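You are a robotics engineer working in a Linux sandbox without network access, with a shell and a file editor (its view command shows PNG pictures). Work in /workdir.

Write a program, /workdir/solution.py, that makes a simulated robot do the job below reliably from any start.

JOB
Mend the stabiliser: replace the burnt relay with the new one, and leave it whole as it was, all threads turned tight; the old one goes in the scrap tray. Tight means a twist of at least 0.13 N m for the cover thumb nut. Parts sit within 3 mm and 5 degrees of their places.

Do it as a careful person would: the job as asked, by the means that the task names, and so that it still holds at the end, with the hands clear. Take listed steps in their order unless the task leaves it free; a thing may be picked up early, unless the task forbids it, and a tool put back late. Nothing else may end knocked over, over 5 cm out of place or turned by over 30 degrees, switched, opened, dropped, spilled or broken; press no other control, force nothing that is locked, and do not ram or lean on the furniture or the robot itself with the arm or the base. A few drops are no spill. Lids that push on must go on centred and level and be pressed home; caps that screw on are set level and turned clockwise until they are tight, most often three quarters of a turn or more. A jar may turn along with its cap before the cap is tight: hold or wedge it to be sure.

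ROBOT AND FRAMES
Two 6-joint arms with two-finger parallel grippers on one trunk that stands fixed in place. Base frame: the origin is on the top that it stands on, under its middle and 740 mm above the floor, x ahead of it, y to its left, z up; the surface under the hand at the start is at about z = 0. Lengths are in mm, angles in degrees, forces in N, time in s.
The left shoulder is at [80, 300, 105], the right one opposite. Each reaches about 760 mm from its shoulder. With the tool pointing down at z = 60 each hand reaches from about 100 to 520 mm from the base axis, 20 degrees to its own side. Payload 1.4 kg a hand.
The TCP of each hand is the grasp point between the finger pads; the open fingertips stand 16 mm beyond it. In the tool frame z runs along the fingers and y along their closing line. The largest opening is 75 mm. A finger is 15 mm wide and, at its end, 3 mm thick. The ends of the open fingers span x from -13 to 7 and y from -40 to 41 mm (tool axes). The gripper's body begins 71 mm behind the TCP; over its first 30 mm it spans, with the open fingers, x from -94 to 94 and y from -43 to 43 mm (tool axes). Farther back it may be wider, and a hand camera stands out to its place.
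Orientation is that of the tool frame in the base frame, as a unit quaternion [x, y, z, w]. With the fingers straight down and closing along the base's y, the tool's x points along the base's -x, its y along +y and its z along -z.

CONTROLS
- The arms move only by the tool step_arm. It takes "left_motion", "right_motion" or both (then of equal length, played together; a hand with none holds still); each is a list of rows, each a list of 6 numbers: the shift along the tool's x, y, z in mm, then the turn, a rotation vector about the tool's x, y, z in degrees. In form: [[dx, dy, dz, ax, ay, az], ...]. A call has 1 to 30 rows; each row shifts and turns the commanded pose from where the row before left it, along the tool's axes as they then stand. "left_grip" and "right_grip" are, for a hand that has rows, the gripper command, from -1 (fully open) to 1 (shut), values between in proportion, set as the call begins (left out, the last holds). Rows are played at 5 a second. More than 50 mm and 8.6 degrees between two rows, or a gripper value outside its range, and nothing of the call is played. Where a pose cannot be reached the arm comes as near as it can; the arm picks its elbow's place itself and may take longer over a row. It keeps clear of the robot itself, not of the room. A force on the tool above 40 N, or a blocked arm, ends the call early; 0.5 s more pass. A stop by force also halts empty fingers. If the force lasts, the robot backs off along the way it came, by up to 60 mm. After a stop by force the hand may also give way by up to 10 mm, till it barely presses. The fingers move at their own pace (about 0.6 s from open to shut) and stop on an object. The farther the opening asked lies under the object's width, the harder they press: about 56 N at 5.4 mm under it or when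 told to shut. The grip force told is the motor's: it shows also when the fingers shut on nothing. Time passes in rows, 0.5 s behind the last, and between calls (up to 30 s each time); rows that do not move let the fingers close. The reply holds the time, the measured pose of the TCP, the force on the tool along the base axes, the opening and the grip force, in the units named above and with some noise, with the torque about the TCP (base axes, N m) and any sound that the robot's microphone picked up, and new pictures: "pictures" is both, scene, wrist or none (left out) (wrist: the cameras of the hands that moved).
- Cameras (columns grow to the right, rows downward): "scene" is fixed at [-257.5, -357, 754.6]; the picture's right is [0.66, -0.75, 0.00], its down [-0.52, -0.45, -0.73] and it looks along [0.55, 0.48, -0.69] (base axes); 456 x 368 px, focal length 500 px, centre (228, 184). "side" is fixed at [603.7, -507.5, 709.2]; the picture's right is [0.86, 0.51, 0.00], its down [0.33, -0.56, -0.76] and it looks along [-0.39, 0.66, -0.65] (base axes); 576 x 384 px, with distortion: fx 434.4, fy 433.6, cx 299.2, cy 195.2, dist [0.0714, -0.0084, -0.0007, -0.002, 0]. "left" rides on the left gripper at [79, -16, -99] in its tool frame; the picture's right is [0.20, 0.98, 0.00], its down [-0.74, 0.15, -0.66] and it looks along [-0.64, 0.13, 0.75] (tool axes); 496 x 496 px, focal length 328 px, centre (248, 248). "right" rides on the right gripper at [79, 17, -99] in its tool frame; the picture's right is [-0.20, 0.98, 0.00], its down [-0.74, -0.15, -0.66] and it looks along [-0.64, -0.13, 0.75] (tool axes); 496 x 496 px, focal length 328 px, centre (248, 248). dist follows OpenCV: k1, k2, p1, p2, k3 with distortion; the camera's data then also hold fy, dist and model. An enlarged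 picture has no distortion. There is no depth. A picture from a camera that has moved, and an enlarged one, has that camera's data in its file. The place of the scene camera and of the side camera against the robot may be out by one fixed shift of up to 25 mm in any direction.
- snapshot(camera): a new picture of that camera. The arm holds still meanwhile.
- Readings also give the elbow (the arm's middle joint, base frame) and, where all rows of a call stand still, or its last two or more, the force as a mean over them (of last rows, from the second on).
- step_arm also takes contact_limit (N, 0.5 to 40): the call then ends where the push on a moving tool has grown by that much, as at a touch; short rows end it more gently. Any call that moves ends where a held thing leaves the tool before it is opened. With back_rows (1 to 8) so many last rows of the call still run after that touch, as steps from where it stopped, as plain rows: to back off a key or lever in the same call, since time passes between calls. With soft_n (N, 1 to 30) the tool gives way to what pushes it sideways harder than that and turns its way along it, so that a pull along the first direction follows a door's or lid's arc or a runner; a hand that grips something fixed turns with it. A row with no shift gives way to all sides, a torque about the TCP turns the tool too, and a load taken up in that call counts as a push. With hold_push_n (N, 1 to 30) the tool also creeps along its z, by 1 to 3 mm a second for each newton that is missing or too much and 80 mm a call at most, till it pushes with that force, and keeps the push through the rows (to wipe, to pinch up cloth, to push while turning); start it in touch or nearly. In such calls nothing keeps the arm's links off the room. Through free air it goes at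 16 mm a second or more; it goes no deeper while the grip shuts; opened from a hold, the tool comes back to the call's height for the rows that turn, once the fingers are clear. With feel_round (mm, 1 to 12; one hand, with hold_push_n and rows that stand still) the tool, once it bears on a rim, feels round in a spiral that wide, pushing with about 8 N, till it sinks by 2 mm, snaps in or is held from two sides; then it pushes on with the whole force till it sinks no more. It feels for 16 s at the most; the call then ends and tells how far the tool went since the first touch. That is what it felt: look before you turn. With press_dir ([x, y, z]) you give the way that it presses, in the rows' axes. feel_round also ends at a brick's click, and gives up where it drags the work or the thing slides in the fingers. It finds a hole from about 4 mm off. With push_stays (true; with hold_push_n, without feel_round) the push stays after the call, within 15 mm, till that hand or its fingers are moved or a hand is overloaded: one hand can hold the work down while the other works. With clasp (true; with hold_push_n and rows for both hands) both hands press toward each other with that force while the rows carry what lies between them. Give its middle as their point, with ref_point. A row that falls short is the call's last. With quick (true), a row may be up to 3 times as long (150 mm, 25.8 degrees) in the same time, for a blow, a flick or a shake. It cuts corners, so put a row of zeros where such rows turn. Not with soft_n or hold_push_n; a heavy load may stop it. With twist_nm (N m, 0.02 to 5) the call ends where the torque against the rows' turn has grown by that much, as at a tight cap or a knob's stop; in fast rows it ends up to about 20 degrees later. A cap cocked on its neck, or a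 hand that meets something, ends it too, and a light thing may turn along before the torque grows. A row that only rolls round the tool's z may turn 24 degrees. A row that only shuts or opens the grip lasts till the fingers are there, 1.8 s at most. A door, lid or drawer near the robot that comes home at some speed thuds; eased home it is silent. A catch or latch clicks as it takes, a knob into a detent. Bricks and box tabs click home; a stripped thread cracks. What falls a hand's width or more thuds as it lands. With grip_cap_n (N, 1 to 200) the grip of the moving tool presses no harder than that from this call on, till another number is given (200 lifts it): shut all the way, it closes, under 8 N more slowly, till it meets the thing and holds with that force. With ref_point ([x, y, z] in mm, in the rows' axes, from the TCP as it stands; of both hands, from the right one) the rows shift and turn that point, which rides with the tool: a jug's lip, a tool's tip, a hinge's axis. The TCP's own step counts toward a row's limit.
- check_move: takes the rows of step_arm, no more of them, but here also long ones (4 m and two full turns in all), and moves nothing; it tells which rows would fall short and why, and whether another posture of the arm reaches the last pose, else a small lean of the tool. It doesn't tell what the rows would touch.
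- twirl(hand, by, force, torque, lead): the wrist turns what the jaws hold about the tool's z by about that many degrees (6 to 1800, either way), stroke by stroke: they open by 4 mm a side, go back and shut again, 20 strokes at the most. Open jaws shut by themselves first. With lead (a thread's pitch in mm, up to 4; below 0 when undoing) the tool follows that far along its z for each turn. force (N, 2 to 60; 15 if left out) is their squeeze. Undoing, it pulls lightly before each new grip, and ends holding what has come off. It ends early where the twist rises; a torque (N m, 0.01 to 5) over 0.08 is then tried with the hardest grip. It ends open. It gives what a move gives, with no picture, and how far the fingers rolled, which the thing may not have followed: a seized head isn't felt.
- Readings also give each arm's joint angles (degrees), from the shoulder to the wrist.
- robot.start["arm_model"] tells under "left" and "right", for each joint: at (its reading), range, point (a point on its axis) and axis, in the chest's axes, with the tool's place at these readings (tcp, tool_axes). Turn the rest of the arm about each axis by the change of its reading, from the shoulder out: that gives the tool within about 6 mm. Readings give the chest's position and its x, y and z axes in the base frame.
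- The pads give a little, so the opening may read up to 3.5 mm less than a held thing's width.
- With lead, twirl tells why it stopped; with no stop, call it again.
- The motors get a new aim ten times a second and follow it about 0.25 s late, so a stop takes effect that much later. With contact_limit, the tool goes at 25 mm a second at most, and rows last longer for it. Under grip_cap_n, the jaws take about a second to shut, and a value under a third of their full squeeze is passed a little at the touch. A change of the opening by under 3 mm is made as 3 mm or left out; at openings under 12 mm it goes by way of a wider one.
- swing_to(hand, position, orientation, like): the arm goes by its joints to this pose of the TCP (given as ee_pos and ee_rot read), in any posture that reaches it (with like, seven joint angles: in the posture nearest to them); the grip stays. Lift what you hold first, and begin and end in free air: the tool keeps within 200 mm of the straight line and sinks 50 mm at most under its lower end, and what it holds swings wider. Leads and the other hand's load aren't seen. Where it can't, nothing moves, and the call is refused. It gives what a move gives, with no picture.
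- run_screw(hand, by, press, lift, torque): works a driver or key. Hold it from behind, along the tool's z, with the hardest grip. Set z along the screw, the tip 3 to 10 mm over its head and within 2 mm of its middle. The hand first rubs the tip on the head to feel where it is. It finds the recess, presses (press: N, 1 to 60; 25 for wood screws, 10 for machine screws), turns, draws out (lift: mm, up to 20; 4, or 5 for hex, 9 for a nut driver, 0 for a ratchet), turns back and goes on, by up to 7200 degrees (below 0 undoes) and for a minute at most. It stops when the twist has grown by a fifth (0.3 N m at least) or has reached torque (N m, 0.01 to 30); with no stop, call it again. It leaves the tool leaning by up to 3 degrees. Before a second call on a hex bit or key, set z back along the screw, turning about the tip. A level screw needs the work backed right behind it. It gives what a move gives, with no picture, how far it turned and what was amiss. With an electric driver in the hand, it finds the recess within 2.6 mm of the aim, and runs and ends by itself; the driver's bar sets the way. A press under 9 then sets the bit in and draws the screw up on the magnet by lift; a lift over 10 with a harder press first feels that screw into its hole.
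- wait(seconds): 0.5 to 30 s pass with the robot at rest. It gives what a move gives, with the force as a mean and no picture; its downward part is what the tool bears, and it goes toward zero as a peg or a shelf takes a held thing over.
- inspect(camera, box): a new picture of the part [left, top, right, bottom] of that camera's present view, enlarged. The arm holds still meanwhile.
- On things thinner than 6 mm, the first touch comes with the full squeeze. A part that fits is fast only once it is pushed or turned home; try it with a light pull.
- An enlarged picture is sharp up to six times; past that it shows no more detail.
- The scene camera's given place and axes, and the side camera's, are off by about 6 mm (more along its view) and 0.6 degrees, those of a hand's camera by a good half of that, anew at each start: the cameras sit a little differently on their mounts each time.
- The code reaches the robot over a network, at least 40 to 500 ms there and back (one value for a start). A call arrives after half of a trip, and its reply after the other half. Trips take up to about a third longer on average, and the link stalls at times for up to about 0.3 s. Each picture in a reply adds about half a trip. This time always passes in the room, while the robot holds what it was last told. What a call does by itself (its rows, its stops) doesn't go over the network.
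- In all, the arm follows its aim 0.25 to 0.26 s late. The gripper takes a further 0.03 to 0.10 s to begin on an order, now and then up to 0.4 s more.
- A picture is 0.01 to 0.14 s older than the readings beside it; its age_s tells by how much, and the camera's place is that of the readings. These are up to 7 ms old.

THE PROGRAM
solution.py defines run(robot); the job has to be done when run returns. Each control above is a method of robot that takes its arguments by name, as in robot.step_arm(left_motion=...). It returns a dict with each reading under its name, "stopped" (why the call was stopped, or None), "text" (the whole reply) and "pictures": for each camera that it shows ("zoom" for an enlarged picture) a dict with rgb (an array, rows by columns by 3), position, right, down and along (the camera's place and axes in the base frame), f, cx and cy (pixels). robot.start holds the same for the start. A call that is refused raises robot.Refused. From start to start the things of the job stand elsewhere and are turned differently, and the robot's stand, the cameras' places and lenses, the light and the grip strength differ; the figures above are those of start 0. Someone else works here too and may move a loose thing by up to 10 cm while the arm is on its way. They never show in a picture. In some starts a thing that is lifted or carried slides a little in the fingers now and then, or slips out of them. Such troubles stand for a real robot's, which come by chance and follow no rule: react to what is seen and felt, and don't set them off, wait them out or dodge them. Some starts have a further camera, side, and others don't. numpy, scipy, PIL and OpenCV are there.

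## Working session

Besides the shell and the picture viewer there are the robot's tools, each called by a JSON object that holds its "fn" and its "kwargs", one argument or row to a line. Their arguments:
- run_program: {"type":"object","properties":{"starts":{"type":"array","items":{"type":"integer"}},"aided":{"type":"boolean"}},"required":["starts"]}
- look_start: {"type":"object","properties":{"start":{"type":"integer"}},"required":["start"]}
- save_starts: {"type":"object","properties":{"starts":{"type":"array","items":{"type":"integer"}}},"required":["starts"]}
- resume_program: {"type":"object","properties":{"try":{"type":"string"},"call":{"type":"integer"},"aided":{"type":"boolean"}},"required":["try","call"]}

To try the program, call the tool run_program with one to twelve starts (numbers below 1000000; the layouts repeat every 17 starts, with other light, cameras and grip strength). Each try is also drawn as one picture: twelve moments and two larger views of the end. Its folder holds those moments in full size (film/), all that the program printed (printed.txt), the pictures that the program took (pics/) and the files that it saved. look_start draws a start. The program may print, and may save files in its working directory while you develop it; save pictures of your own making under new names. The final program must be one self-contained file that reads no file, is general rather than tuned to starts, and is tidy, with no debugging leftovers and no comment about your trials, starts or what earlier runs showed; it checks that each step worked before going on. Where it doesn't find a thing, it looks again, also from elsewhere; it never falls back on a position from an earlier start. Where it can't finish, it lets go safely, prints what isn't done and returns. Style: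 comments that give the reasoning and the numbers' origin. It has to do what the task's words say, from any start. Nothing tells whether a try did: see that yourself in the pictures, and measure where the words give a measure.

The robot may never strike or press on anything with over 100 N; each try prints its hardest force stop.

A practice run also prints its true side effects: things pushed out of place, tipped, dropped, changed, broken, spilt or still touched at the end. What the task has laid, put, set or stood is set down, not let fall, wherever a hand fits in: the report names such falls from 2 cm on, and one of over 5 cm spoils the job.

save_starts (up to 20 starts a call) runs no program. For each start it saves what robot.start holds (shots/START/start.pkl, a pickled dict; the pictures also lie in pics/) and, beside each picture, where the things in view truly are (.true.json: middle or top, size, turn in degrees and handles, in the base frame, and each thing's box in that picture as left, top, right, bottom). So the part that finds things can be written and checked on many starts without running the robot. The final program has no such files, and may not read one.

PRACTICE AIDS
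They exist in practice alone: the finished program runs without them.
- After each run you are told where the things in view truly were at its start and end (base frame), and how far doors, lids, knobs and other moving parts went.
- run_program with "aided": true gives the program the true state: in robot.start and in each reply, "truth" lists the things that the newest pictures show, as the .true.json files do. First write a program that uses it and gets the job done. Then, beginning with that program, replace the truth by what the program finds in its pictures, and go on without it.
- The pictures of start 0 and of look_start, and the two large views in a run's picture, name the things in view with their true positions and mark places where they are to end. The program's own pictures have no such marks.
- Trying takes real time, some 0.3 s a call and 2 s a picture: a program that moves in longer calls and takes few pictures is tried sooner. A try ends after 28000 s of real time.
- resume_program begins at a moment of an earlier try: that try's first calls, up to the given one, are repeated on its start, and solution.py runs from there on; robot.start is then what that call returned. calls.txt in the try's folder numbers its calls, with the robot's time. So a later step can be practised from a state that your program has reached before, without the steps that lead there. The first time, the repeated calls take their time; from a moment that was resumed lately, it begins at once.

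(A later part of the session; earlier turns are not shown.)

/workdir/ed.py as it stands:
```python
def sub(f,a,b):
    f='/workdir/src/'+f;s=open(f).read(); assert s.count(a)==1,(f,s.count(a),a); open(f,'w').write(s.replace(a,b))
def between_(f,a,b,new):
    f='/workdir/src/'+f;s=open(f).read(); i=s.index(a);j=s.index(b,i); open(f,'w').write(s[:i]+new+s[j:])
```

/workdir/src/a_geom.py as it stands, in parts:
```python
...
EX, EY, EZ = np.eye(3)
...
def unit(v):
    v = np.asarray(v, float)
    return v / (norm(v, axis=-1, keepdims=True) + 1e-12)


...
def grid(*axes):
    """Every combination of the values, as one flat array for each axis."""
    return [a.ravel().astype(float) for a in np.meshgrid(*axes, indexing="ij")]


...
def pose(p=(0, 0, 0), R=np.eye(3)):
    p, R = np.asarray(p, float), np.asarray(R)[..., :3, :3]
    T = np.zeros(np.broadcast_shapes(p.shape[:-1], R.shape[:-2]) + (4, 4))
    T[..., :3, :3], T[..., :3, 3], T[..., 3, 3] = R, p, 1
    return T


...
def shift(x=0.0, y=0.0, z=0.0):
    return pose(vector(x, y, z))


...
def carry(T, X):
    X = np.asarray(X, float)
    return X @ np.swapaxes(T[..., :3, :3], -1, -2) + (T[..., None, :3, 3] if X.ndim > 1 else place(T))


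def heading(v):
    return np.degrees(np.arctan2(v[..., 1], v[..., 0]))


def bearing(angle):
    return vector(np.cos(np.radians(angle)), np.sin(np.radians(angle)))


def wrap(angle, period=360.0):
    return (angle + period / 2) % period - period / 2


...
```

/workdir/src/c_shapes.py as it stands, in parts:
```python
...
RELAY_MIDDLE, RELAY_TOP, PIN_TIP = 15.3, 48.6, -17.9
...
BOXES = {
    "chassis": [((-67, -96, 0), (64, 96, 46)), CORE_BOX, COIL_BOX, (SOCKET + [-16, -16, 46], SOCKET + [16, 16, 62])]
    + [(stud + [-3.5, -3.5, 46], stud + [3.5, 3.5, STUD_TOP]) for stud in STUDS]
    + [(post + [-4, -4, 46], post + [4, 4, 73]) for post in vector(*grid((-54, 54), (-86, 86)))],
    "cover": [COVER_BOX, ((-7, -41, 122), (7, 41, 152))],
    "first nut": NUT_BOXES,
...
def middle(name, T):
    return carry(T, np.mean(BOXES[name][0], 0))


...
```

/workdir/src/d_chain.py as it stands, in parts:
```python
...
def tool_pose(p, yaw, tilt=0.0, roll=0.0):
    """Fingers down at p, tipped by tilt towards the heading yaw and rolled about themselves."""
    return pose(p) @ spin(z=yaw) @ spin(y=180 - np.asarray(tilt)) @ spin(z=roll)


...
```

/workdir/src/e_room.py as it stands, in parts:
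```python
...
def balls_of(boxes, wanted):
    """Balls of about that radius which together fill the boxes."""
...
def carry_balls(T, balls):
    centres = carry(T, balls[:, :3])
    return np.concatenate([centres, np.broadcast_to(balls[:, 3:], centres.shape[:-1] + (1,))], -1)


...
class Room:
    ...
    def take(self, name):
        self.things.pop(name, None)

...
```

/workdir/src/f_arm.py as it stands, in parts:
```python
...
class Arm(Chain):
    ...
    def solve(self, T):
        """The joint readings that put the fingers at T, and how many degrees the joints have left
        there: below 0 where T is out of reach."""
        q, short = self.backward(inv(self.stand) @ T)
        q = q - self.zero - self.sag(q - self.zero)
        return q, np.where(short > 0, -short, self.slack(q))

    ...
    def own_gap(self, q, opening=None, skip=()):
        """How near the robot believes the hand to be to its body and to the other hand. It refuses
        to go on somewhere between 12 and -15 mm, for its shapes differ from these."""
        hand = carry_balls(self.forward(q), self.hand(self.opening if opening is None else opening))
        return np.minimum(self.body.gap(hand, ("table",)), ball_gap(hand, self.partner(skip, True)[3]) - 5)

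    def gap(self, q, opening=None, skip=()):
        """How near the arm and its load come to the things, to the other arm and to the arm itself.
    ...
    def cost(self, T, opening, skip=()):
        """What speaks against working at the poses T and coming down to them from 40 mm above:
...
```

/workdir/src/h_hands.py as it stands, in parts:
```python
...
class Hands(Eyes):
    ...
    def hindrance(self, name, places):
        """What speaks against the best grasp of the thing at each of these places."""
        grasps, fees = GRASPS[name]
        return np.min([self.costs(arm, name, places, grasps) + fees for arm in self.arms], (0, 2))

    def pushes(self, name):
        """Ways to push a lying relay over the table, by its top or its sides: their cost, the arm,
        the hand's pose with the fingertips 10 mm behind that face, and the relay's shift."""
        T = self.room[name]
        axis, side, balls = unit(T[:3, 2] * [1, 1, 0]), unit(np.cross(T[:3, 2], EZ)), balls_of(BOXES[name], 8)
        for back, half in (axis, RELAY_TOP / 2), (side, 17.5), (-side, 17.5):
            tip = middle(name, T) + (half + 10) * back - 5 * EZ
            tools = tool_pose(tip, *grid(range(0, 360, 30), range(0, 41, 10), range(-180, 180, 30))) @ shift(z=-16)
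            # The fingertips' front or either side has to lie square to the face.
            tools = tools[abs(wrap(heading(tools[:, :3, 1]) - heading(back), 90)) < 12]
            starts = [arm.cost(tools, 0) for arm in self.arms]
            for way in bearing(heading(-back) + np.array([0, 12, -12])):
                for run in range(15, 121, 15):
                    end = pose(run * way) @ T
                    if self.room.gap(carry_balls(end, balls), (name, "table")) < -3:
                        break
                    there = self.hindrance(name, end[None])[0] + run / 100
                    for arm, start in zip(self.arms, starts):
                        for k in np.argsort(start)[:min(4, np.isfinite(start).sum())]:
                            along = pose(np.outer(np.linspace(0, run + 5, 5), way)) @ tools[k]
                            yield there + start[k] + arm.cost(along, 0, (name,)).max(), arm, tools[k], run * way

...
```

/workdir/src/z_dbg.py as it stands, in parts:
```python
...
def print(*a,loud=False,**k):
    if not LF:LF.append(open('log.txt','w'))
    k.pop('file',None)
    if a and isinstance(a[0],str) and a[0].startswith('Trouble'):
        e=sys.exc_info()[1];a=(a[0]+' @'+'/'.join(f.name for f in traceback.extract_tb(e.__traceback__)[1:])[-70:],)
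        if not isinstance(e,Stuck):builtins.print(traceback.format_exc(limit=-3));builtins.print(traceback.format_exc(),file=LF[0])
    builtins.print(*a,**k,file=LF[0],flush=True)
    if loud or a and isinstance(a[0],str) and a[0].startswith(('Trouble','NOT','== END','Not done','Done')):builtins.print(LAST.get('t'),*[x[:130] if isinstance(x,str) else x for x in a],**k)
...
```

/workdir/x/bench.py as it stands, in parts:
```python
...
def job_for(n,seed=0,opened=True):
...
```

```bash
cd /workdir && cat src/k_job.py
```

```text
# ----------------------------------------------------------------- the job

class Job(Hands):
    """Each step can be begun again after retreat(), whatever came of the attempt before."""

    # -- the thumb nuts

    def on_nut(self, arm, centre, roll):
        """The hand's pose on a nut. Far out, it leans a little so that joint 4 stays off its stop
        through a whole stroke; the joint gains 4 degrees from 3 of lean."""
        most = arm.solve(arm.facing(centre, 0, np.arange(-120, 121, 20)))[0][:, 3].max()
        return arm.facing(centre, 0.75 * max(most + 1.5 - arm.high[3], 0), roll)

    def nut_rolls(self, arm, name):
        """The widest range through which this hand can roll on the nut."""
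        rolls = np.arange(-116, 117, 4.0)
        T = self.on_nut(arm, place(self.home(name)) + 20 * EZ, rolls)
        q, slack = arm.solve(T)
        free = (arm.gap(q, GRIPS[name][1], ("cover", "chassis", *NUTS, "arms")) > 8) & (slack > 0)
        runs, n = ndimage.label(free & (between(T[:, :3, 2], -EZ) < 6) & (abs(q[:, 5]) < arm.high[5] - 5))
        best = max((rolls[runs == k + 1] for k in range(n)), key=len, default=[0])
        return best[0], best[-1]

    def nut_toll(self, arm, name):
        """What speaks against turning the nut with this hand: short strokes and a lean."""
        (low, high), centre = self.nut_rolls(arm, name), place(self.home(name)) + 20 * EZ
        lean = between(self.on_nut(arm, centre, 0)[:3, 2], -EZ)
        return (224 - high + low) / 40 + norm(centre - arm.base) / 200 + 2 * lean if high - low > 60 else np.inf

    def stroke(self, arm, name, centre, start, end, squeeze=200, **options):
        """Takes the nut anew with the hand rolled to start, and turns it to end. While the nut
        is held the hand isn't steered by its readings, which would bend the stud's way."""
        arm.roll(start, GRIPS[name][1])
        arm.move(self.on_nut(arm, centre, start), tol=1.2, tries=2)
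        stopped = arm.roll(end, 0, grip_cap_n=squeeze, **options)
        if abs(arm.opening - GRIPS[name][0]) > 3:
            arm.rest(2, grip=GRIPS[name][1])
            self.confirm(arm, "cover")
            self.fitted.discard(name)
            raise Lost(name, "isn't on its stud")
        return stopped

    def undo(self, name):
        """The thread has a pitch of 1 mm and is about six turns long."""
        if name not in self.fitted:
            return self.clear_away(name)
        arm = min(self.arms, key=lambda arm: self.nut_toll(arm, name))
        if not np.isfinite(self.nut_toll(arm, name)):
            raise Stuck(f"no hand can turn the {name}")
        low, high = self.nut_rolls(arm, name)
        roll, centre = np.clip(0, low, high), place(self.home(name)) + 20 * EZ
        self.spare_a_place()
        self.park(self.other(arm))
        arm.go(arm.nearest(arm.facing(centre + 28 * EZ, 0, roll)), grip=GRIPS[name][1])
        for height in (22, 0):
            centre = carry(self.confirm(arm, "cover", 2, 1), STUDS[NUTS.index(name)] + (COVER_TOP + 20) * EZ)
            arm.move(arm.facing(centre + height * EZ, 0, roll), tries=2)
        for turns in np.arange(0, 9, (high - low) / 360):
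            self.stroke(arm, name, centre + min(turns, 6) * EZ, high, low)
            if turns > 4.5:
                # A nut that is still on its thread holds the hand back from a pull of 14 mm.
                before = arm.T
                arm.lean(14 * EZ)
                if arm.T[2, 3] > before[2, 3] + 4:
                    self.fitted.discard(name)
                    self.hold(arm, name, tool_pose(20 * EZ, 0))
                    self.lift(arm, 16)
                    return self.put_aside(arm)
                arm.lean(-14 * EZ)
        raise Stuck(f"the {name} doesn't come off")

    def clear_away(self, name):
        """Sets a thing on the table if it has fallen on something else."""
        if middle(name, self.room[name])[2] > size(name) + 10:
            self.put_aside(self.fetch(name, lambda arm, grasps: np.zeros(len(grasps))))

    def screw_on(self, name):
        if name in self.fitted:
            self.undo(name)
        straight = norm(place(GRASPS[name][0]) - 19 * EZ, axis=1) < 0.5
        arm = self.fetch(name, lambda arm, _: np.where(straight, self.nut_toll(arm, name), np.inf))
        low, high = self.nut_rolls(arm, name)
        seat = pose(STUDS[NUTS.index(name)] + COVER_TOP * EZ)
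        held = arm.facing(place(self.home(name)), 0, np.clip(-40, low, high)) @ inv(arm.grasp)
        goal = self.insert(arm, "cover", seat @ spin(z=heading((inv(self.room["cover"]) @ held)[:3, 0])))
        self.fitted.add(name)
        self.let_go(arm)
        centre, turns, friction = place(goal) + 20 * EZ, 0.0, []
        arm.move(arm.facing(centre + 5 * EZ, 0, arm.rolled()), tries=2)
        while True:
            if turns > 9:
                raise Stuck(f"the {name} doesn't take its thread")
            # A grip of 30 N slips at 0.1 to 0.3 N m, which spares the thread if the stop comes late.
            stopped = self.stroke(arm, name, centre + max(4 - turns, 0) * EZ, low, high, 30, twist_nm=0.12)
            turns += max(arm.rolled() - low, 60) / 360
            if not stopped:
                friction.append(arm.torque[2])
            elif turns > 3 and self.tighten(arm, name, centre, np.clip(-60, low, high), np.median(friction)):
                break
        arm.rest(2, grip=GRIPS[name][1])
        self.lift(arm, 30)
        seat = self.confirm(arm, "cover") @ seat
        fit = self.fit(self.close_up(arm, name, seat, 3), name, seat, [0.5, 0.5, 3, 1, 1, 0])
        if fit.merit > 0.5 and fit.T[2, 3] > seat[2, 3] + 2:
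            raise Stuck(f"the {name} is tight before it is down")

    def tighten(self, arm, name, centre, roll, friction):
        """Twists by 0.21 N m more than the free nut took, which is 1.6 times what is asked. The
        steps get so short that the wrist's spring can't overshoot that by much."""
        self.stroke(arm, name, centre, roll, roll)
        for _ in range(25):
            missing = friction + 0.21 - arm.torque[2]
            if missing < 0:
                return True
            arm.lean((0, 0, 0), -np.clip(1 + missing / 0.07, 0, 4) * EZ)
        return False

    # -- the cover

    def cover_toll(self, arm, grasps):
        """The cover catches on the studs unless it stays level all the way up."""
        home = self.home("cover")
        level = arm.solve(shift(z=HEIGHTS["cover"][0]) @ home @ grasps)[1] > 3
        cost = self.costs(arm, "cover", home[None], grasps)[0] + (between(grasps[:, :3, 2], -EZ) / 45) ** 2
        return np.where(level, cost, np.inf)

    def cover_rests(self, arm, grasps):
        """Places on the table, and what speaks against taking the cover off to each in each grasp."""
        places, cramped = self.rests("cover", 50)
        return places, self.costs(arm, "cover", places, grasps) + cramped[:, None] + self.cover_toll(arm, grasps)

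    def spare_a_place(self):
        (places, left), (_, right) = (self.cover_rests(arm, GRASPS["cover"][0]) for arm in self.arms)
        if len(places):
            self.spared = place(places[np.minimum(left, right).min(1).argmin()]) * [1, 1, 0]

    def take_cover_off(self):
        """Where it fell on something, it is also moved to a free place."""
        T = self.room["cover"]
        if T[2, 2] < 0.999 or self.room.gap(carry_balls(T, balls_of([COVER_BOX], 25)), ("cover", "table")) < 0:
            self.put_aside(self.fetch("cover", lambda *hand: self.cover_rests(*hand)[1].min(0, initial=np.inf)))

    def look_inside(self):
        """Closed, the stabiliser looks the same from both sides; now it shows which is which.
        The new relay's key has to face as the burnt one's does."""
        camera, guesses = self.study("chassis"), self.room["chassis"] @ spin(z=np.array([0, 180]))
        view = self.close_up(camera, "chassis", guesses[0], 3)
        same, turned = (self.fit(view, "chassis", T, [2, 2, 0, 0, 0, 1]).merit for T in guesses)
        if turned > same + 0.04:
            self.places.update({name: spin(z=180) @ self.places[name] for name in ("cover", *NUTS)})
            self.put("chassis", guesses[1])
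        self.read_key("burnt relay")
        quarters = np.round(heading((inv(self.room["chassis"]) @ self.room["burnt relay"])[:3, 0]) / 90)
        self.places["new relay"] = self.places["burnt relay"] = SEAT @ spin(z=90 * quarters)

    def put_cover_on(self):
        self.take_cover_off()
        # The hand's camera won't see past the cover, so it has its look at the chassis first.
        self.study("chassis", self.next_move("cover", self.cover_toll)[0])
        arm = self.fetch("cover", self.cover_toll)
        goal = self.insert(arm, "chassis", self.places["cover"])
        self.fitted.add("cover")
        arm.lower(goal @ arm.grasp, -4, 5, 3)
        self.let_go(arm)
        self.lift(arm)
        self.study("cover", arm)

    # -- the relays

    def tray_costs(self, arm, grasps):
        """Poses that leave the burnt relay lying in the middle of the tray's floor, and what speaks
        against each in each grasp."""
        ways, falls = layings("burnt relay")
        T = self.room["tray"] @ shift(z=4) @ spin(z=np.arange(0, 360, 15)[:, None]) @ stances("burnt relay")[0] @ ways
        T = T.reshape(-1, 4, 4)
        return T, self.costs(arm, "burnt relay", T, grasps) + np.tile(falls, 24)[:, None] / 8

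    def tray_pose(self, arm):
        poses, cost = self.tray_costs(arm, arm.grasp[None])
        if not np.isfinite(cost.min()):
            raise Stuck(f"the {arm.side} hand doesn't reach into the tray")
        return poses[cost.argmin()]

    def hold_down_pose(self, arm, leap):
        """Where the shut fingers can press on the transformer or on the bare strip before it, clear
        of the other arm's postures, so that the stabiliser stands the hardest pull. By itself it tips
        over its far end at 2.7 N m and over its back at 1.9 N m."""
        low = np.array([(2, 0, CORE_BOX[1][2], -70, 0, -110), (-52, -65, CHASSIS_BOX[1][2], -70, 0, -110)] * 4000)
        x, y, z, yaw, tilt, roll = (low + rng.uniform(0, 1, low.shape) * [12, 50, 0, 140, 65, 220]).T
        y[1::2] += rng.uniform(0, 50, 4000)
        tip = carry(self.room["chassis"], vector(x, y, z + 8))
        T = tool_pose(tip, heading(tip - arm.base) + yaw, tilt, roll) @ shift(z=-16)
        q = arm.solve(T)[0]
        force = np.minimum(0.85 * arm.strength(q), 24)
        stands = np.minimum((2700 + force * (96 - y)) / (96 - SOCKET[1]), (1900 + force * (64 - x)) / (64 - SOCKET[0]))
        cost = arm.cost(T, 0) + np.maximum(36 - stands, 0) / 3 + (tilt / 60) ** 2
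        order = np.argsort(cost)[:np.isfinite(cost).sum()]
        for free in np.array_split(order, 20):
            for read in (False, True):
                others = np.concatenate(self.other(arm).balls(leap, 40, read), -2).reshape(-1, 4)
                free = free[ball_gap(np.concatenate(arm.balls(q[free], 0, read), -2), others) > 22] if len(free) else free
            if len(free):
                return cost[free[0]], T[free[0]], force[free[0]]
        return np.inf, None, None

    def socket_toll(self, arm, grasps):
        """A relay is pulled and pushed only in a deep grasp from near its top, by a strong arm."""
        seat, slant = self.home("new relay"), between(grasps[:, :3, 2], -EZ)
        firm = (slant < 42) & (norm(place(grasps) - 33 * EZ, axis=1) < 4.5)
        firm &= arm.solve(shift(z=HEIGHTS["new relay"][0] + 15) @ seat @ grasps)[1] > 0
        name = "burnt relay" if "burnt relay" in self.fitted else "new relay"
        weak = (36 - arm.strength(arm.solve(seat @ grasps)[0])) / 2
        return np.where(firm, self.costs(arm, name, seat[None], grasps)[0] + (slant / 35) ** 2 + weak, np.inf)

    def plan_pull(self):
        """The arm that pulls, its grasp, and the postures through which it leaps: when the relay
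        comes free, the arm springs up to its command."""
        seat, grasps, plans = self.home("burnt relay"), GRASPS["burnt relay"][0], []
        for arm in self.arms:
            cost = self.socket_toll(arm, grasps)
            for g in np.argsort(cost)[:min(5, np.isfinite(cost).sum())]:
                q = arm.solve(seat @ grasps[g])[0]
                leap = np.linspace(q, arm.wound(q, [0, 0, -arm.strength(q), 0, 0, 0]), 4)
                more = self.hold_down_pose(self.other(arm), leap)[0]
                more += min(self.tray_costs(arm, grasps[g, None])[1].min(), 12) / 2
                more += 3 * (arm.slack(leap[-1]) < 0) + 10 * (arm.gap(leap, 40, ("burnt relay", "arms")).min() < 2)
                plans.append((cost[g] + more, arm, grasps[g], leap))
        cost, *plan = min(plans, key=lambda plan: plan[0], default=(np.inf,))
        if not np.isfinite(cost):
            raise Stuck("no hand reaches the burnt relay")
        return plan

    def hold_down(self, arm, leap):
        """Presses the stabiliser down, and returns the force to keep up. Near the robot's own body
        a posture may be refused only under load; then the next best is tried."""
        for _ in range(4):
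            _, press, force = self.hold_down_pose(arm, leap)
            if press is None:
                break
            arm.go(arm.nearest(shift(z=25) @ press), grip=0)
            arm.move(shift(z=5) @ press, tries=2)
            arm.lower(press, -15, 3, 5)
            arm.keep_bearing(force, 6)
            if arm.force[2] > force - 5:
                return force
            arm.shun()
            arm.ease()
            self.lift(arm, 30)
        raise Stuck(f"the {arm.side} hand can't hold the stabiliser down")

    def pull(self):
        """The socket holds the relay with more than the 18 N that tip the stabiliser, so one hand
        holds that down while the other pulls."""
        if "burnt relay" not in self.fitted:
            return
        arm, grasp, leap = self.plan_pull()
        helper = self.other(arm)
        self.pick(arm, "burnt relay", grasp)
        force, start = self.hold_down(helper, leap), arm.T
        for n in range(24):
            helper.keep_bearing(force, 4)
            # The pull grows slowly, so that the leap is no larger than it has to be. At the most
            # that the arm may pull, it rocks the plug as well.
            arm.bear(-36, 7 if arm.force[2] > -10 else 2.5, 0.5 * bearing(90 * n) * (n > 14))
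            if arm.T[2, 3] - start[2, 3] > (14 if arm.force[2] > -10 else 20):
                break
        # If it is the whole stabiliser that has risen, the hand sinks back when the pull ends.
        arm.ease()
        risen = arm.T[2, 3] - start[2, 3]
        if risen < 13:
            raise Stuck("the burnt relay doesn't come out")
        self.fitted.discard("burnt relay")
        helper.ease()
        self.lift(helper, 30)
        arm.move(shift(z=max(risen, HEIGHTS["burnt relay"][0])) @ start, tries=1)
        self.park_both(helper)

    def scrap(self):
        arm = max(self.arms, key=lambda arm: bool(arm.held))
        if not arm.held or self.tray_costs(arm, arm.grasp[None])[1].min() > 15:
            self.empty_hands()
            arm = self.fetch("burnt relay", lambda *hand: self.tray_costs(*hand)[1].min(0))
        self.carry_over(arm, self.tray_pose(arm), 60)
        self.confirm(arm, "tray", 5, 5)
        self.set_down(arm, self.tray_pose(arm))
        self.check_tray(arm)

    def check_tray(self, first=None):
        """The burnt relay is dark where the tray is bright red, and covers a fifth of it."""
        tray = self.room["tray"]
        camera = self.visit(place(tray) + 30 * EZ, (170, 260), (60, 88), skip=("burnt relay",), first=first) or self.cameras[0]
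        points = carry(self.confirm(camera, "tray", 5, 5), vector(*grid(range(-40, 41, 3), range(-50, 51, 3)), 21))
        view = self.close_up(camera, "tray", tray, 5)
        uv = view.project(points)
        red = view.colour(uv[view.shows(uv)])[:, 0]
        if (red < 0.5 * np.percentile(red, 75)).mean() < 0.1:
            raise Lost("burnt relay", "isn't in the tray")

    def plug(self):
        name = "new relay"
        if name in self.fitted:
            arm = min(self.arms, key=lambda arm: self.socket_toll(arm, GRASPS[name][0]).min())
            self.pick(arm, name, GRASPS[name][0][self.socket_toll(arm, GRASPS[name][0]).argmin()])
            goal = self.confirm(arm, "chassis") @ self.places[name]
        else:
            self.examine(name)
            arm = self.fetch(name, self.socket_toll)
            goal = self.insert(arm, "chassis", self.places[name])
            self.fitted.add(name)
        arm.sounds.clear()
        for _ in range(14):
            if arm.bear(44, 4) or "snap" in arm.sounds:
                break
        arm.ease()
        height = (arm.T @ inv(arm.grasp))[2, 3] - goal[2, 3]
        self.let_go(arm)
        self.lift(arm)
        if "snap" not in arm.sounds and height > 1.2:
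            raise Stuck("the new relay doesn't snap home")
        self.confirm(arm, name, 1, 1)

    # -- the whole

    def steps(self):
        return [("survey the table", self.survey), ("find the parts", self.find_parts),
                *((f"undo the {nut}", lambda nut=nut: self.undo(nut)) for nut in NUTS),
                ("take the cover off", self.take_cover_off), ("look inside", self.look_inside),
                ("pull the burnt relay", self.pull), ("put it in the scrap tray", self.scrap),
                ("plug the new relay in", self.plug), ("put the cover on", self.put_cover_on),
                *((f"tighten the {nut}", lambda nut=nut: self.screw_on(nut)) for nut in NUTS),
                ("clear the hands", self.retreat)]

    def recover(self):
        for arm in self.arms:
            arm.shun()
        self.retreat()
        for name in sorted(self.lost):
            self.find_again(name)
            self.lost.remove(name)
        # The burnt relay can go on to the tray; anything else is taken anew.
        if "burnt relay" in self.room:
            self.empty_hands()

    def attempt(self, step, tries=6):
        """Whether the step could be done. Whatever stops it, the hands draw back, look for what
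        is lost and begin anew."""
        for k in range(tries):
            try:
                if k:
                    self.recover()
                step()
                return True
            except Exception as trouble:
                print(f"Trouble: {trouble}.")
                if isinstance(trouble, Lost) and self.surveyed:
                    self.lost.add(trouble.name)
        return False

    def give_up(self):
        """Sets down what the hands hold; where they find no place for it, on what is under them."""
        self.lost.clear()
        if not self.attempt(lambda: (self.retreat(), self.empty_hands(), self.retreat()), 2):
            for arm in self.arms:
                if arm.held:
                    self.attempt(lambda: (arm.lower(shift(z=-400) @ arm.T, 0, 4, 400), self.let_go(arm)), 1)
            self.attempt(self.retreat, 1)


def run(robot):
    job = Job(robot)
    steps = job.steps()
    for k, (_, step) in enumerate(steps):
        if not job.attempt(step):
            job.give_up()
            print("Not done:", ", ".join(words for words, _ in steps[k:]) + ".")
            return
    print("Done.")
```

```bash
cd /workdir && cat src/z_dbg.py; cat x/bench.py x/c3.py x/c4.py x/c1.py
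```

```text
import pickle,time,sys,traceback
np.set_printoptions(precision=1,suppress=True,linewidth=190)
import builtins
LF=[]
def print(*a,loud=False,**k):
    if not LF:LF.append(open('log.txt','w'))
    k.pop('file',None)
    if a and isinstance(a[0],str) and a[0].startswith('Trouble'):
        e=sys.exc_info()[1];a=(a[0]+' @'+'/'.join(f.name for f in traceback.extract_tb(e.__traceback__)[1:])[-70:],)
        if not isinstance(e,Stuck):builtins.print(traceback.format_exc(limit=-3));builtins.print(traceback.format_exc(),file=LF[0])
    builtins.print(*a,**k,file=LF[0],flush=True)
    if loud or a and isinstance(a[0],str) and a[0].startswith(('Trouble','NOT','== END','Not done','Done')):builtins.print(LAST.get('t'),*[x[:130] if isinstance(x,str) else x for x in a],**k)
CF=[]
LOG=[];VERB=2;RESUME=None;STOP=None;CALLS=[0];LAST={};TRUTH={}
class Proxy:
    def __init__(s,robot,start=None):s.r=robot;s.start=start or robot.start;s.Refused=robot.Refused
    def __getattr__(s,k):
        f=getattr(s.r,k)
        def g(**kw):
            r=f(**kw);CALLS[0]+=1;LAST.update({k:r[k] for k in r if k!='pictures'})
            for t in r.get('truth',[]):
                if 'centre' in t:TRUTH[t['name']+(str(int(t['centre'][1]>TRUTH.get('voltage stabiliser',{'centre':[0,0]})['centre'][1])) if 'nut' in t['name'] else '')]=dict(t,t=r.get('t',LAST.get('t')))
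            if not CF:CF.append(open('steps.txt','w'))
            if k=='step_arm':
                sd=[x for x in('left','right') if x+'_motion' in kw]
                builtins.print(CALLS[0],r['t'],stack()[-50:],*[f"{x[0]} n{len(kw[x+'_motion'])} p{r[x+'_ee_pos']} f{r[x+'_force']} o{r[x+'_opening']} q{np.round(r[x+'_joint angles']).astype(int)}" for x in sd],'|',' / '.join(l for l in r['text'].split('\n') if not l.startswith(('left_','right_','t:','chest','truth')))[:260],file=CF[0],flush=True)
            if k=='step_arm' and (r.get('stopped') or r.get('heard')):print('   !',r['t'],(r.get('stopped') or '')[:120],r.get('heard') or '',stack())
            return r
        return g
def stack():
    f=sys._getframe(1);o=[]
    while f:
        if f.f_code.co_filename==stack.__code__.co_filename and f.f_code.co_name not in('g','stack','w','run','attempt','<lambda>','<listcomp>','fit_edges','fit','play','trace','follow'):o.append(f.f_code.co_name)
        f=f.f_back
    return '/'.join(o[::-1])
def keep(tag,v,**k):
    LOG.append(dict(tag=tag,jpg=cv2.imencode('.png',np.uint8(np.clip(v.rgb+.5,0,255)))[1] if not LOG or LOG[-1].get('id')!=id(v) else None,id=id(v),f=v.f,c=v.c,T=v.T,hidden=np.packbits(v.hidden),tool=getattr(v,'tool',None),t=LAST.get('t'),**k));HOLD[:]=[v]
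HOLD=[]
def dump(): pickle.dump(LOG,open('log.pkl','wb'))
_fit=fit_edges
def fit_edges(views,shape,T,spread,search=True):
    f=_fit(views,shape,T,spread,search);fr=sys._getframe(1);name=''
    while fr and not name:name=fr.f_locals.get('name','');fr=fr.f_back
    st=stack()
    for v in views:keep(st+':'+str(name),v,fit=f.T,guess=T,spread=spread,quality=f.quality,count=f.count,edges=shape(carry(inv(f.T),place(v.T))).astype(np.float32))
    if VERB>2 or VERB>1 and 'identify' not in st and 'calibrate' not in st:print(f'   [{len(LOG)-1}]',st[-48:],name,round(f.quality,2),round(f.count),unscrew(inv(T)@f.T))
    return f
def wrap_method(cls,name,after):
    f=getattr(cls,name)
    def w(self,*a,**k):
        r=f(self,*a,**k);after(self,r,*a,**k);return r
    setattr(cls,name,w)
TN={'new relay':'new relay','burnt relay':'burnt relay','holder':'relay holder','tray':'scrap tray','cover':'stabiliser cover','chassis':'voltage stabiliser'}
def tr(n):
    t=TRUTH.get(TN.get(n,n));return (t['centre'],t['yaw'],t['tilt']) if t else ''
wrap_method(Eyes,'find',lambda s,r,n:print('  found',n,LAST['t'],middle(n,s.room[n]),round(float(heading(s.room[n][:3,2 if abs(s.room[n][2,2])<.5 else 0]))),'truth',tr(n)))
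wrap_method(Eyes,'identify',lambda s,r,c,n,spot,*x:VERB>1 and print(f'   [{len(LOG)-1}] identify',getattr(c,'name',None) or c.side,n,spot,round(r[0].merit,2),round(r[0].count),middle(n,r[1]),round(float(between(r[1][:3,2],EZ)))))
wrap_method(Eyes,'put_leaflet',lambda s,r,T,m:print('  leaflet',carry(T@inv(LEAFLET_LEAN),[94,0,0]),round(float(heading(T[:3,0]))),'truth',tr('leaflet')))
wrap_method(Eyes,'calibrate_arms',lambda s,r:print('  S',unscrew(s.room['chassis']),tr('chassis'),*[a.errors for a in s.arms],*[place(inv(a.given_mount)@a.mount) for a in s.arms]))
wrap_method(Arm,'lower',lambda s,r,T,*a:VERB>1 and print('   lower',stack()[-30:],a,unscrew(T@inv(s.T))[3:],place(s.T)-place(T),s.force))
_cc=np.corrcoef
def _c(a,b):
    r=_cc(a,b);print(f'   key {r[0,1]:.2f}',end='');return r
np.corrcoef=_c
wrap_method(Eyes,'read_key',lambda s,r,n,*a:print(' ->',n,round(float(heading(s.room[n][:3,0]))),tr(n)))
wrap_method(Job,'tighten',lambda s,r,a,n,c,roll,fr:print('  tight',r,round(fr,2),a.torque[2],a.opening,round(a.rolled()-roll)))
wrap_method(Job,'stroke',lambda s,r,a,n,c,*x,**k:VERB>1 and print('   stroke',x,place(a.T)-c,a.force,a.torque[2],a.opening,round(a.rolled()),[t['centre'][2] for k,t in TRUTH.items() if 'nut' in k][:0]))
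def gs(g):return f'b{between(g[:3,2],-EZ):.0f} {place(g)}'
wrap_method(Hands,'next_move',lambda s,r,n,t:print('  move',n,r[0].side,gs(r[1]),None if r[2] is None else place(r[2])))
wrap_method(Hands,'set_down',lambda s,r,a,g:print('  set down',place(g),round(float(between(g[:3,2],EZ)))))
wrap_method(Job,'plan_pull',lambda s,r:print('  pull',r[0].side,gs(r[1])))
wrap_method(Job,'hold_down',lambda s,r,a,l:print('  press',carry(inv(s.room['chassis'])@a.T,16*EZ),between(a.T[:3,2],-EZ).round(),round(r),a.force[2],len(a.mishaps)))
def _lean(s,r,*a):
    st=stack()
    if VERB>1:print('   bear',st[-20:],s.side[0],place(s.T),s.force,s.torque*10,s.opening,np.array([a.force[2] for a in s.room.arms if a is not s]))
wrap_method(Arm,'bear',_lean)
_fl=Eyes.find_leaflet
def _fl2(s,views):
    for v in views:keep('leaflet0',v)
    return _fl(s,views)
Eyes.find_leaflet=_fl2
def state(job):
    return dict(start=job.arms[0].robot.start,things=dict(job.room.things),table=job.room.table,calls=CALLS[0],rng=rng.bit_generator.state,
      arms=[{k:v for k,v in a.__dict__.items() if k in('errors','mount','load','held','grasp','doubt','mishaps')} for a in job.arms],
      cams=[(c.error,c.doubt) for c in job.cameras],more={k:(v.copy() if hasattr(v,'copy') else v) for k,v in job.__dict__.items() if k not in('robot','room','arms','cameras')})
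def restore(robot,st):
    j=Job(Proxy(robot,st['start']));j.room.things=st['things'];j.room.table=st['table'];CALLS[0]=st['calls'];rng.bit_generator.state=st['rng']
    for a,d in zip(j.arms,st['arms']):a.__dict__.update(d);a.set_errors(a.errors);a.note(robot.start)
    for c,(e,d) in zip(j.cameras,st['cams']):c.error,c.doubt=e,d
    LAST['t']=robot.start['t'];j.__dict__.update(st['more']);return j
def run(robot):
    states={};k0=0;LAST['t']=0
    if RESUME:
        import glob
        k0=RESUME[1];job=restore(robot,pickle.load(open(glob.glob(f'/workdir/runs/{RESUME[0]}*/states.pkl')[0],'rb'))[k0])
    else:job=Job(Proxy(robot))
    steps=job.steps();t0=time.time()
    try:
        for k,(words,step) in list(enumerate(steps))[k0:STOP]:
            states[k]=state(job);print(f'== {k} {words} call {CALLS[0]} t {LAST["t"]} real {time.time()-t0:.0f}')
            if not job.attempt(step,TRIES):
                print('NOT DONE',words);job.give_up();return
        states[k+1]=state(job);print(f'== END call {CALLS[0]} t {LAST["t"]} real {time.time()-t0:.0f}')
    finally:dump();pickle.dump(states,open('states.pkl','wb'))
TRIES=5

DROP=0;MOVE=0;DR={}
def drng(robot):
    if 'g' not in DR:DR['g']=np.random.default_rng(int(abs(np.array(robot.start['left_ee_pos']+robot.start['right_ee_pos'])@[10,1e3,1e5,7,13,1e2])))
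    return DR['g']
_play=Arm.play
def play(s,rows,grip=None,**o):
    st=stack()
    if DROP and s.held and 'nut' not in s.held and not any(w in st for w in('pull','recover','bear','give_up')) and s.held not in DR.get('fitted',()):
        g=drng(s.robot);key=(st.split('/')[0],s.held)
        if key not in DR:DR[key]=int(g.integers(3,12)) if g.random()<DROP else -1
        DR[key]-=1
        if DR[key]==0 and 'lower' not in st:
            name=s.held;s.held=None;_play(s,rows[:2],GRIPS[name][1]+8);_play(s,np.zeros((2,6)));s.held=name
            print('DROP',name,st[-40:],middle(name,s.T@inv(s.grasp)),loud=True)
            return _play(s,np.zeros((3,6)),0)
    return _play(s,rows,grip,**o)
Arm.play=play
_att=Job.attempt
def attempt(s,step,tries=6):
    n=getattr(step,'__name__','')
    if MOVE and n in('scrap','plug','put_cover_on','<lambda>') and 'chassis' in s.room:
        g=drng(s.arms[0].robot)
        names={'scrap':['tray'],'plug':['new relay','holder'],'put_cover_on':['cover']}.get(n,[x for x in NUTS if x not in s.fitted][:1] if 'new relay' in s.fitted else [])
        for name in names:
            if g.random()<MOVE:
                for _ in range(50):
                    T=pose(g.uniform(30,100)*bearing(g.uniform(0,360)))@s.room[name]@(np.eye(4) if 'relay' in name else spin(z=g.uniform(-15,15)))
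                    if s.room.gap(carry_balls(T,balls_of(BOXES[name],10)),(name,'table'))>5:
                        print('MOVE',name,place(T)-place(s.room[name]),loud=True);s.room.put(name,T);break
    return _att(s,step,tries)
Job.attempt=attempt
from dev import *
import pickle,json,time
def job_for(n,seed=0,opened=True):
    S=pickle.load(open(f'shots/{n}/start.pkl','rb'))
    class R: start=S
    j=Job(R);r=np.random.default_rng(seed);t={}
    for f in glob.glob(f'shots/{n}/pics/*.true.json'):
        for x in json.load(open(f))['things']:t[x['name']]=x
    P=lambda k,dy=90:shift(*t[k]['centre'][:2])@spin(z=t[k]['yaw']+dy)
    j.put('chassis',P('voltage stabiliser'))
    j.put('tray',P('scrap tray'));j.put('holder',P('relay holder') if 'relay holder' in t else j.room['chassis']@shift(-30,200))
    j.put_leaflet(P('leaflet')@shift(-94)@LEAFLET_LEAN,6)
    REL={0:(359,175,20),1:(7,127,-131),2:(22,-100,-1),3:(355,173,133),4:(314,220,80),5:(327,178,161),6:(44,100,-78),7:(229,220,128),8:(329,-51,-89),9:(303,280,1),10:(263,338,153),11:(109,83,164),12:(104,117,0),13:(284,257,-14),14:(321,210,156),15:(131,231,-5),16:(94,168,178)}[n]
    j.put('new relay',shift(*REL[:2])@spin(z=REL[2]-90)@stances('new relay')[0])
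    j.surveyed=True
    for a in j.arms:
        if seed:a.set_errors(r.normal(size=11)*[0.5, 0.5, 0.5, 2, 1.5, 2.5, 1.2, 1.2, 1.2, 0.25, 0.4])
        a.q=a.solve(a.facing(a.base + 190 * bearing(a.mirror * 18) + 230 * EZ, 22))[0];a.read=a.forward(a.q)
    if opened:
        for k in('cover',*NUTS):j.fitted.discard(k);j.room.take(k)
        j.places['new relay']=SEAT
    return j,t
def gs(g):return f'b{between(g[:3,2],-EZ):.0f} {place(g).round()}'
exec(open('x/bench.py').read())
from multiprocessing import Pool
def one(n):
    j,t=job_for(n,n+1);j.fitted.discard('burnt relay');j.room.take('burnt relay');name='new relay'
    t0=time.time();now=j.hindrance(name,j.room[name][None])[0];o=f'L{n} now {now:.1f}'
    if now>3:
        c,a,tool,way=min(j.pushes(name),key=lambda p:p[0],default=(np.inf,0,0,0))
        if a:o+=f' push {c:.1f} {a.side} {way.round()} tip {carry(tool,16*EZ).round()} z{tool[:3,2].round(2)} x{tool[:3,0].round(2)} there {j.hindrance(name,(pose(way)@j.room[name])[None])[0]:.1f} own {a.own_gap(a.solve(tool)[0],0,("arms",)):.0f}'
    return o+f' ({time.time()-t0:.0f}s)'
for r in Pool(2).map(one,range(17)):print(r)
exec(open('x/bench.py').read())
for seed in (17,2,3):
    j,t=job_for(16,seed);j.fitted.discard('burnt relay');j.room.take('burnt relay');name='new relay'
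    T=j.room[name];balls=balls_of(BOXES[name],8)
    for h in (0,12):
        print(h,[(run,round(float(j.room.gap(carry_balls(pose(run*bearing(h-2))@T,balls),(name,'table'))),1),round(j.hindrance(name,(pose(run*bearing(h-2))@T)[None])[0],1)) for run in range(0,121,15)])
    P=sorted(j.pushes(name),key=lambda p:p[0])
    for a in j.arms:
        for c,_,tool,way in [p for p in P if p[1] is a][:2]:print(a.side,round(c,1),way.round(),tool[:3,2].round(2),tool[:3,0].round(2),a.solve(tool)[0].round(),a.cost(tool[None],0).round(1),a.own_gap(a.solve(tool)[0],0,('arms',)).round())
print(j.room['holder'][:2,3],heading(j.room['holder'][:3,0]),middle(name,T))
from dev import *
def jb(run,k):
    st=pickle.load(open(f'runs/{run}/states.pkl','rb'))[k]
    class R: start=st['start']
    j=Job(R);j.room.things=st['things'];j.room.table=st['table']
    for a,d in zip(j.arms,st['arms']):a.__dict__.update(d);a.set_errors(a.errors);a.q=a.parking();a.read=a.forward(a.q)
    j.__dict__.update(st['more']);return j
```

```bash
cd /workdir && cp -r src old/src_043pre && python3 - <<'E'
exec(open('/workdir/ed.py').read())
between_('h_hands.py','    def pushes(self, name):','        arm, tool, way = plan\n','''    def pushes(self, name):
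        """Ways to push a lying relay over the table, by its top or its sides: their cost, the arm,
        the hand's pose with the fingertips 10 mm behind that face, and the relay's shift."""
        T = self.room[name]
        axis, side, balls = unit(T[:3, 2] * [1, 1, 0]), unit(np.cross(T[:3, 2], EZ)), balls_of(BOXES[name], 8)
        for back, half in (axis, RELAY_TOP / 2), (side, 17.5), (-side, 17.5):
            tip = middle(name, T @ shift(z=RELAY_TOP / 2 - RELAY_MIDDLE)) + (half + 10) * back - 5 * EZ
            tools = tool_pose(tip, *grid(range(0, 360, 15), range(0, 41, 8), range(-180, 180, 15))) @ shift(z=-16)
            # The fingertips' front or either side has to lie square to the face.
            tools = tools[abs(wrap(heading(tools[:, :3, 1]) - heading(back), 90)) < 12]
            starts = [arm.cost(tools, 0) for arm in self.arms]
            for way in bearing(heading(-back) + np.array([0, 12, -12])):
                for run in range(15, 121, 15):
                    end = pose(run * way) @ T
                    inland = 60 < end[0, 3] < 560 and abs(end[1, 3]) < 560
                    if not inland or self.room.gap(carry_balls(end, balls), (name, "table")) < -3:
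                        break
                    there = self.hindrance(name, end[None])[0] + run / 100
                    for arm, start in zip(self.arms, starts):
                        for k in np.argsort(start)[:min(10, np.isfinite(start).sum())] if there < 9 else ():
                            along = pose(np.outer(np.linspace(0, run + 5, 5), way)) @ tools[k]
                            yield there + start[k] + arm.cost(along, 0, (name,)).max(), arm, tools[k], run * way

    def push_free(self, name):
        """Where a relay lies too cramped to be taken well, shut fingers push it into the open."""
        T = self.room[name]
        if "relay" not in name or abs(T[2, 2]) > 0.1 or middle(name, T)[2] > 20:
            return
        now = self.hindrance(name, T[None])[0]
        cost, *plan = min(self.pushes(name) if now > 9 else (), key=lambda plan: plan[0], default=(np.inf,))
        if cost >= now + 3:
            return
''')
E
grep -n "def middle" -A3 src/c_shapes.py
cat > x/c5.py <<'E'
exec(open('x/bench.py').read())
from multiprocessing import Pool
def one(a):
    n,seed=a
    j,t=job_for(n,seed);j.fitted.discard('burnt relay');j.room.take('burnt relay');name='new relay'
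    t0=time.time();now=j.hindrance(name,j.room[name][None])[0];o=f'L{n} now {now:.1f}'
    P=sorted(j.pushes(name),key=lambda p:p[0])
    for arm in j.arms:
      for c,a,tool,way in [p for p in P if p[1] is arm][:1]:
        o+=f'\n   push {c:.1f} {a.side} {way.round()} tip {carry(tool,16*EZ).round()} z{tool[:3,2].round(2)} x{tool[:3,0].round(2)} there {j.hindrance(name,(pose(way)@j.room[name])[None])[0]:.1f} own {a.own_gap(a.solve(tool)[0],0,("arms",)):.0f} q{a.solve(tool)[0].round()}'
    return o+f' ({time.time()-t0:.0f}s)'
for r in Pool(2).map(one,[(16,s) for s in (17,2,3,4,5,6)]+[(6,1),(15,1)]):print(r)
E
cat dev.py | head -20; python3 -c "exec(open('x/c5.py').read())"
```

```text
129:def middle(name, T):
130-    return carry(T, np.mean(BOXES[name][0], 0))
131-
132-
import glob,pickle,sys
from PIL import Image
from mont import mont
exec(''.join(open(f).read() for f in sorted(glob.glob('/workdir/src/[a-y]_*.py'))))
np.set_printoptions(precision=2,suppress=True,linewidth=170)
def show(view,items,sc=1,gamma=.7):
    im=(255*(np.clip(view.rgb,0,255)/255.)**gamma).astype(np.uint8)
    im[(view.hidden>0)&(cv2.erode(view.hidden,np.ones((3,3)))==0)]=(255,0,255)
    if sc!=1: im=cv2.resize(im,None,fx=sc,fy=sc,interpolation=cv2.INTER_CUBIC)
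    for shape,T in items:
        loc=inv(view.T)@T
        f=edge_profiles(view,loc,shape(inv(loc)[:3,3]),8)
        if f is None: continue
        off,tr=edge_offsets(f[0],f[1],1.5)
        for uv,o,t in zip(f[4],off,tr):
            col=(0,255,0) if t>0 and abs(o)<1.2 else (255,0,0)
            cv2.circle(im,tuple(int(x) for x in ((uv+.5)*sc-.5)*16),14,col,-1,cv2.LINE_AA,4)
    return Image.fromarray(im)
def load(r): return pickle.load(open(glob.glob(f'/workdir/runs/{r}*/log.pkl')[0],'rb'))
def keepmask(view,T,edges):
L16 now inf
   push 9.7 left [74. 13.  0.] tip [ 42. 170.  13.] z[-0.14  0.24 -0.96] x[ 0.99  0.02 -0.14] there 0.5 own 19 q[ 96. -12. 137.  70.  82. -85.]
   push 21.8 right [30.  5.  0.] tip [ 42. 170.  13.] z[ 0.37  0.37 -0.85] x[-0.92  0.08 -0.37] there 7.4 own 8 q[ 97.  28.  95.  35. 115.  90.] (2s)
L16 now inf
   push 7.2 right [74. 13.  0.] tip [ 42. 170.  13.] z[ 0.37  0.37 -0.85] x[-0.92  0.08 -0.37] there 0.5 own 19 q[ 97.  26.  97.  35. 114.  91.] (1s)
L16 now inf
   push 10.8 left [44.  8.  0.] tip [ 42. 170.  13.] z[ 0.46  0.26 -0.85] x[ 0.89 -0.07  0.46] there 4.9 own 25 q[125.   9. 131.  72. 103. -50.]
   push 2.4 right [74. 13.  0.] tip [ 42. 170.  13.] z[ 0.37  0.37 -0.85] x[-0.92  0.08 -0.37] there 0.5 own 28 q[ 95.  26.  98.  36. 115.  89.] (2s)
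L16 now inf
   push 6.9 left [44.  8.  0.] tip [ 42. 170.  13.] z[ 0.19  0.19 -0.96] x[ 0.98 -0.02  0.19] there 4.9 own 31 q[122.  -6. 136.  63.  96. -58.]
   push 2.1 right [74. 13.  0.] tip [ 42. 170.  13.] z[-0.11  0.39 -0.91] x[ 0.99  0.02 -0.11] there 0.5 own 22 q[ 94.  23. 101.  33.  81. -79.] (2s)
L16 now inf
   push 14.7 left [59. 10.  0.] tip [ 42. 170.  13.] z[-0.29  0.29 -0.91] x[ 0.96  0.04 -0.29] there 2.5 own 13 q[ 94. -12. 138.  70.  70. -90.]
   push 15.6 right [89. 16.  0.] tip [ 42. 170.  13.] z[-0.14  0.51 -0.85] x[ 0.99  0.04 -0.14] there 0.5 own 10 q[ 97.  21. 108.  17.  87. -82.] (2s)
L16 now inf
   push 12.4 left [44.  8.  0.] tip [ 42. 170.  13.] z[-0.29  0.29 -0.91] x[ 0.96  0.04 -0.29] there 5.1 own 18 q[ 90. -10. 138.  70.  71. -96.]
   push 4.8 right [74. 13.  0.] tip [ 42. 170.  13.] z[ 0.46  0.26 -0.85] x[-0.89  0.07 -0.46] there 0.5 own 29 q[ 99.  31.  88.  49. 117.  92.] (2s)
L6 now 6.9 (0s)
L15 now 3.0
   push 2.3 left [  4. -30.   0.] tip [151. 257.  13.] z[-0.45 -0.45 -0.77] x[ 0.12 -0.88  0.45] there 0.5 own 23 q[-24.  10. 139.  72.  75.  61.]
   push 4.0 right [ 4. 14.  0.] tip [147. 202.  13.] z[ 0.11  0.39 -0.91] x[-0.99  0.02 -0.11] there 3.1 own 33 q[74. 35. 84. 38. 88. 75.] (6s)
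```

```bash
cd /workdir && python3 - <<'E'
exec(open('/workdir/ed.py').read())
sub('h_hands.py','middle(name, T @ shift(z=RELAY_TOP / 2 - RELAY_MIDDLE)) + (half','middle(name, T) + (half')
E
python3 -c "exec(open('x/c5.py').read())"; grep '^==' runs/042_start84/log.txt
```

```text
L16 now inf
   push 11.1 left [30.  5.  0.] tip [ 51. 170.  13.] z[ 0.56  0.32 -0.77] x[ 0.82 -0.1   0.56] there 7.4 own 27 q[124.  14. 129.  75. 108. -51.]
   push inf right [30.  5.  0.] tip [ 51. 170.  13.] z[ 0.07  0.27 -0.96] x[ 1.   -0.01  0.07] there 7.4 own 4 q[100.  35.  83.  46.  97. -84.] (2s)
L16 now inf
   push 9.1 right [74. 13.  0.] tip [ 51. 170.  13.] z[ 0.    0.41 -0.91] x[ 1. -0. -0.] there 0.5 own 18 q[ 98.  25. 100.  30.  93. -84.] (1s)
L16 now inf
   push 9.8 left [59. 10.  0.] tip [ 51. 170.  13.] z[ 0.14  0.24 -0.96] x[ 0.99 -0.02  0.14] there 2.5 own 23 q[111.  -7. 136.  68.  93. -68.]
   push 4.7 right [89. 16.  0.] tip [ 51. 170.  13.] z[ 0.    0.41 -0.91] x[ 1. -0. -0.] there 0.5 own 27 q[ 96.  26. 100.  32.  93. -85.] (2s)
L16 now inf
   push inf left [44.  8.  0.] tip [ 51. 170.  13.] z[ 0.53  0.   -0.85] x[-0.  1. -0.] there 4.9 own 19 q[123.  -1. 134.  62. 119.  36.]
   push 3.3 right [74. 13.  0.] tip [ 51. 170.  13.] z[ 0.    0.28 -0.96] x[ 1. -0. -0.] there 0.5 own 32 q[ 95.  29.  90.  46.  87. -79.] (2s)
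L16 now inf
   push inf left [44.  8.  0.] tip [ 51. 170.  13.] z[ 0.29  0.29 -0.91] x[ 0.96 -0.04  0.29] there 6.6 own 10 q[122.  -1. 136.  68.  93. -58.]
   push 18.0 right [118.  21.   0.] tip [ 51. 170.  13.] z[ 0.    0.41 -0.91] x[ 1. -0. -0.] there 0.5 own 10 q[ 99.  26.  98.  30.  95. -82.] (2s)
L16 now inf
   push 17.6 left [44.  8.  0.] tip [ 51. 170.  13.] z[ 0.14  0.24 -0.96] x[ 0.99 -0.02  0.14] there 5.1 own 13 q[112.  -9. 139.  66.  90. -71.]
   push 5.2 right [74. 13.  0.] tip [ 51. 170.  13.] z[ 0.    0.41 -0.91] x[ 1. -0. -0.] there 0.5 own 23 q[ 98.  24. 101.  31.  90. -86.] (2s)
L6 now 6.9 (0s)
L15 now 3.0
   push 2.5 left [  4. -30.   0.] tip [142. 258.  13.] z[-0.56 -0.32 -0.77] x[ 0.1  -0.94  0.32] there 0.5 own 26 q[-17.  10. 138.  75.  81.  69.]
   push 4.0 right [ 4. 14.  0.] tip [138. 203.  13.] z[ 0.11  0.39 -0.91] x[-0.99  0.02 -0.11] there 3.1 own 24 q[76. 34. 85. 38. 89. 76.] (6s)
== 0 survey the table call 0 t 0 real 0
== 1 find the parts call 77 t 117.8 real 103
== 2 undo the first nut call 98 t 143.2 real 155
== 3 undo the second nut call 165 t 258.8 real 280
== 4 take the cover off call 232 t 375.0 real 395
== 5 look inside call 273 t 427.1 real 440
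== 6 pull the burnt relay call 283 t 437.0 real 447
== 7 put it in the scrap tray call 333 t 532.0 real 643
== 8 plug the new relay in call 351 t 551.8 real 674
```

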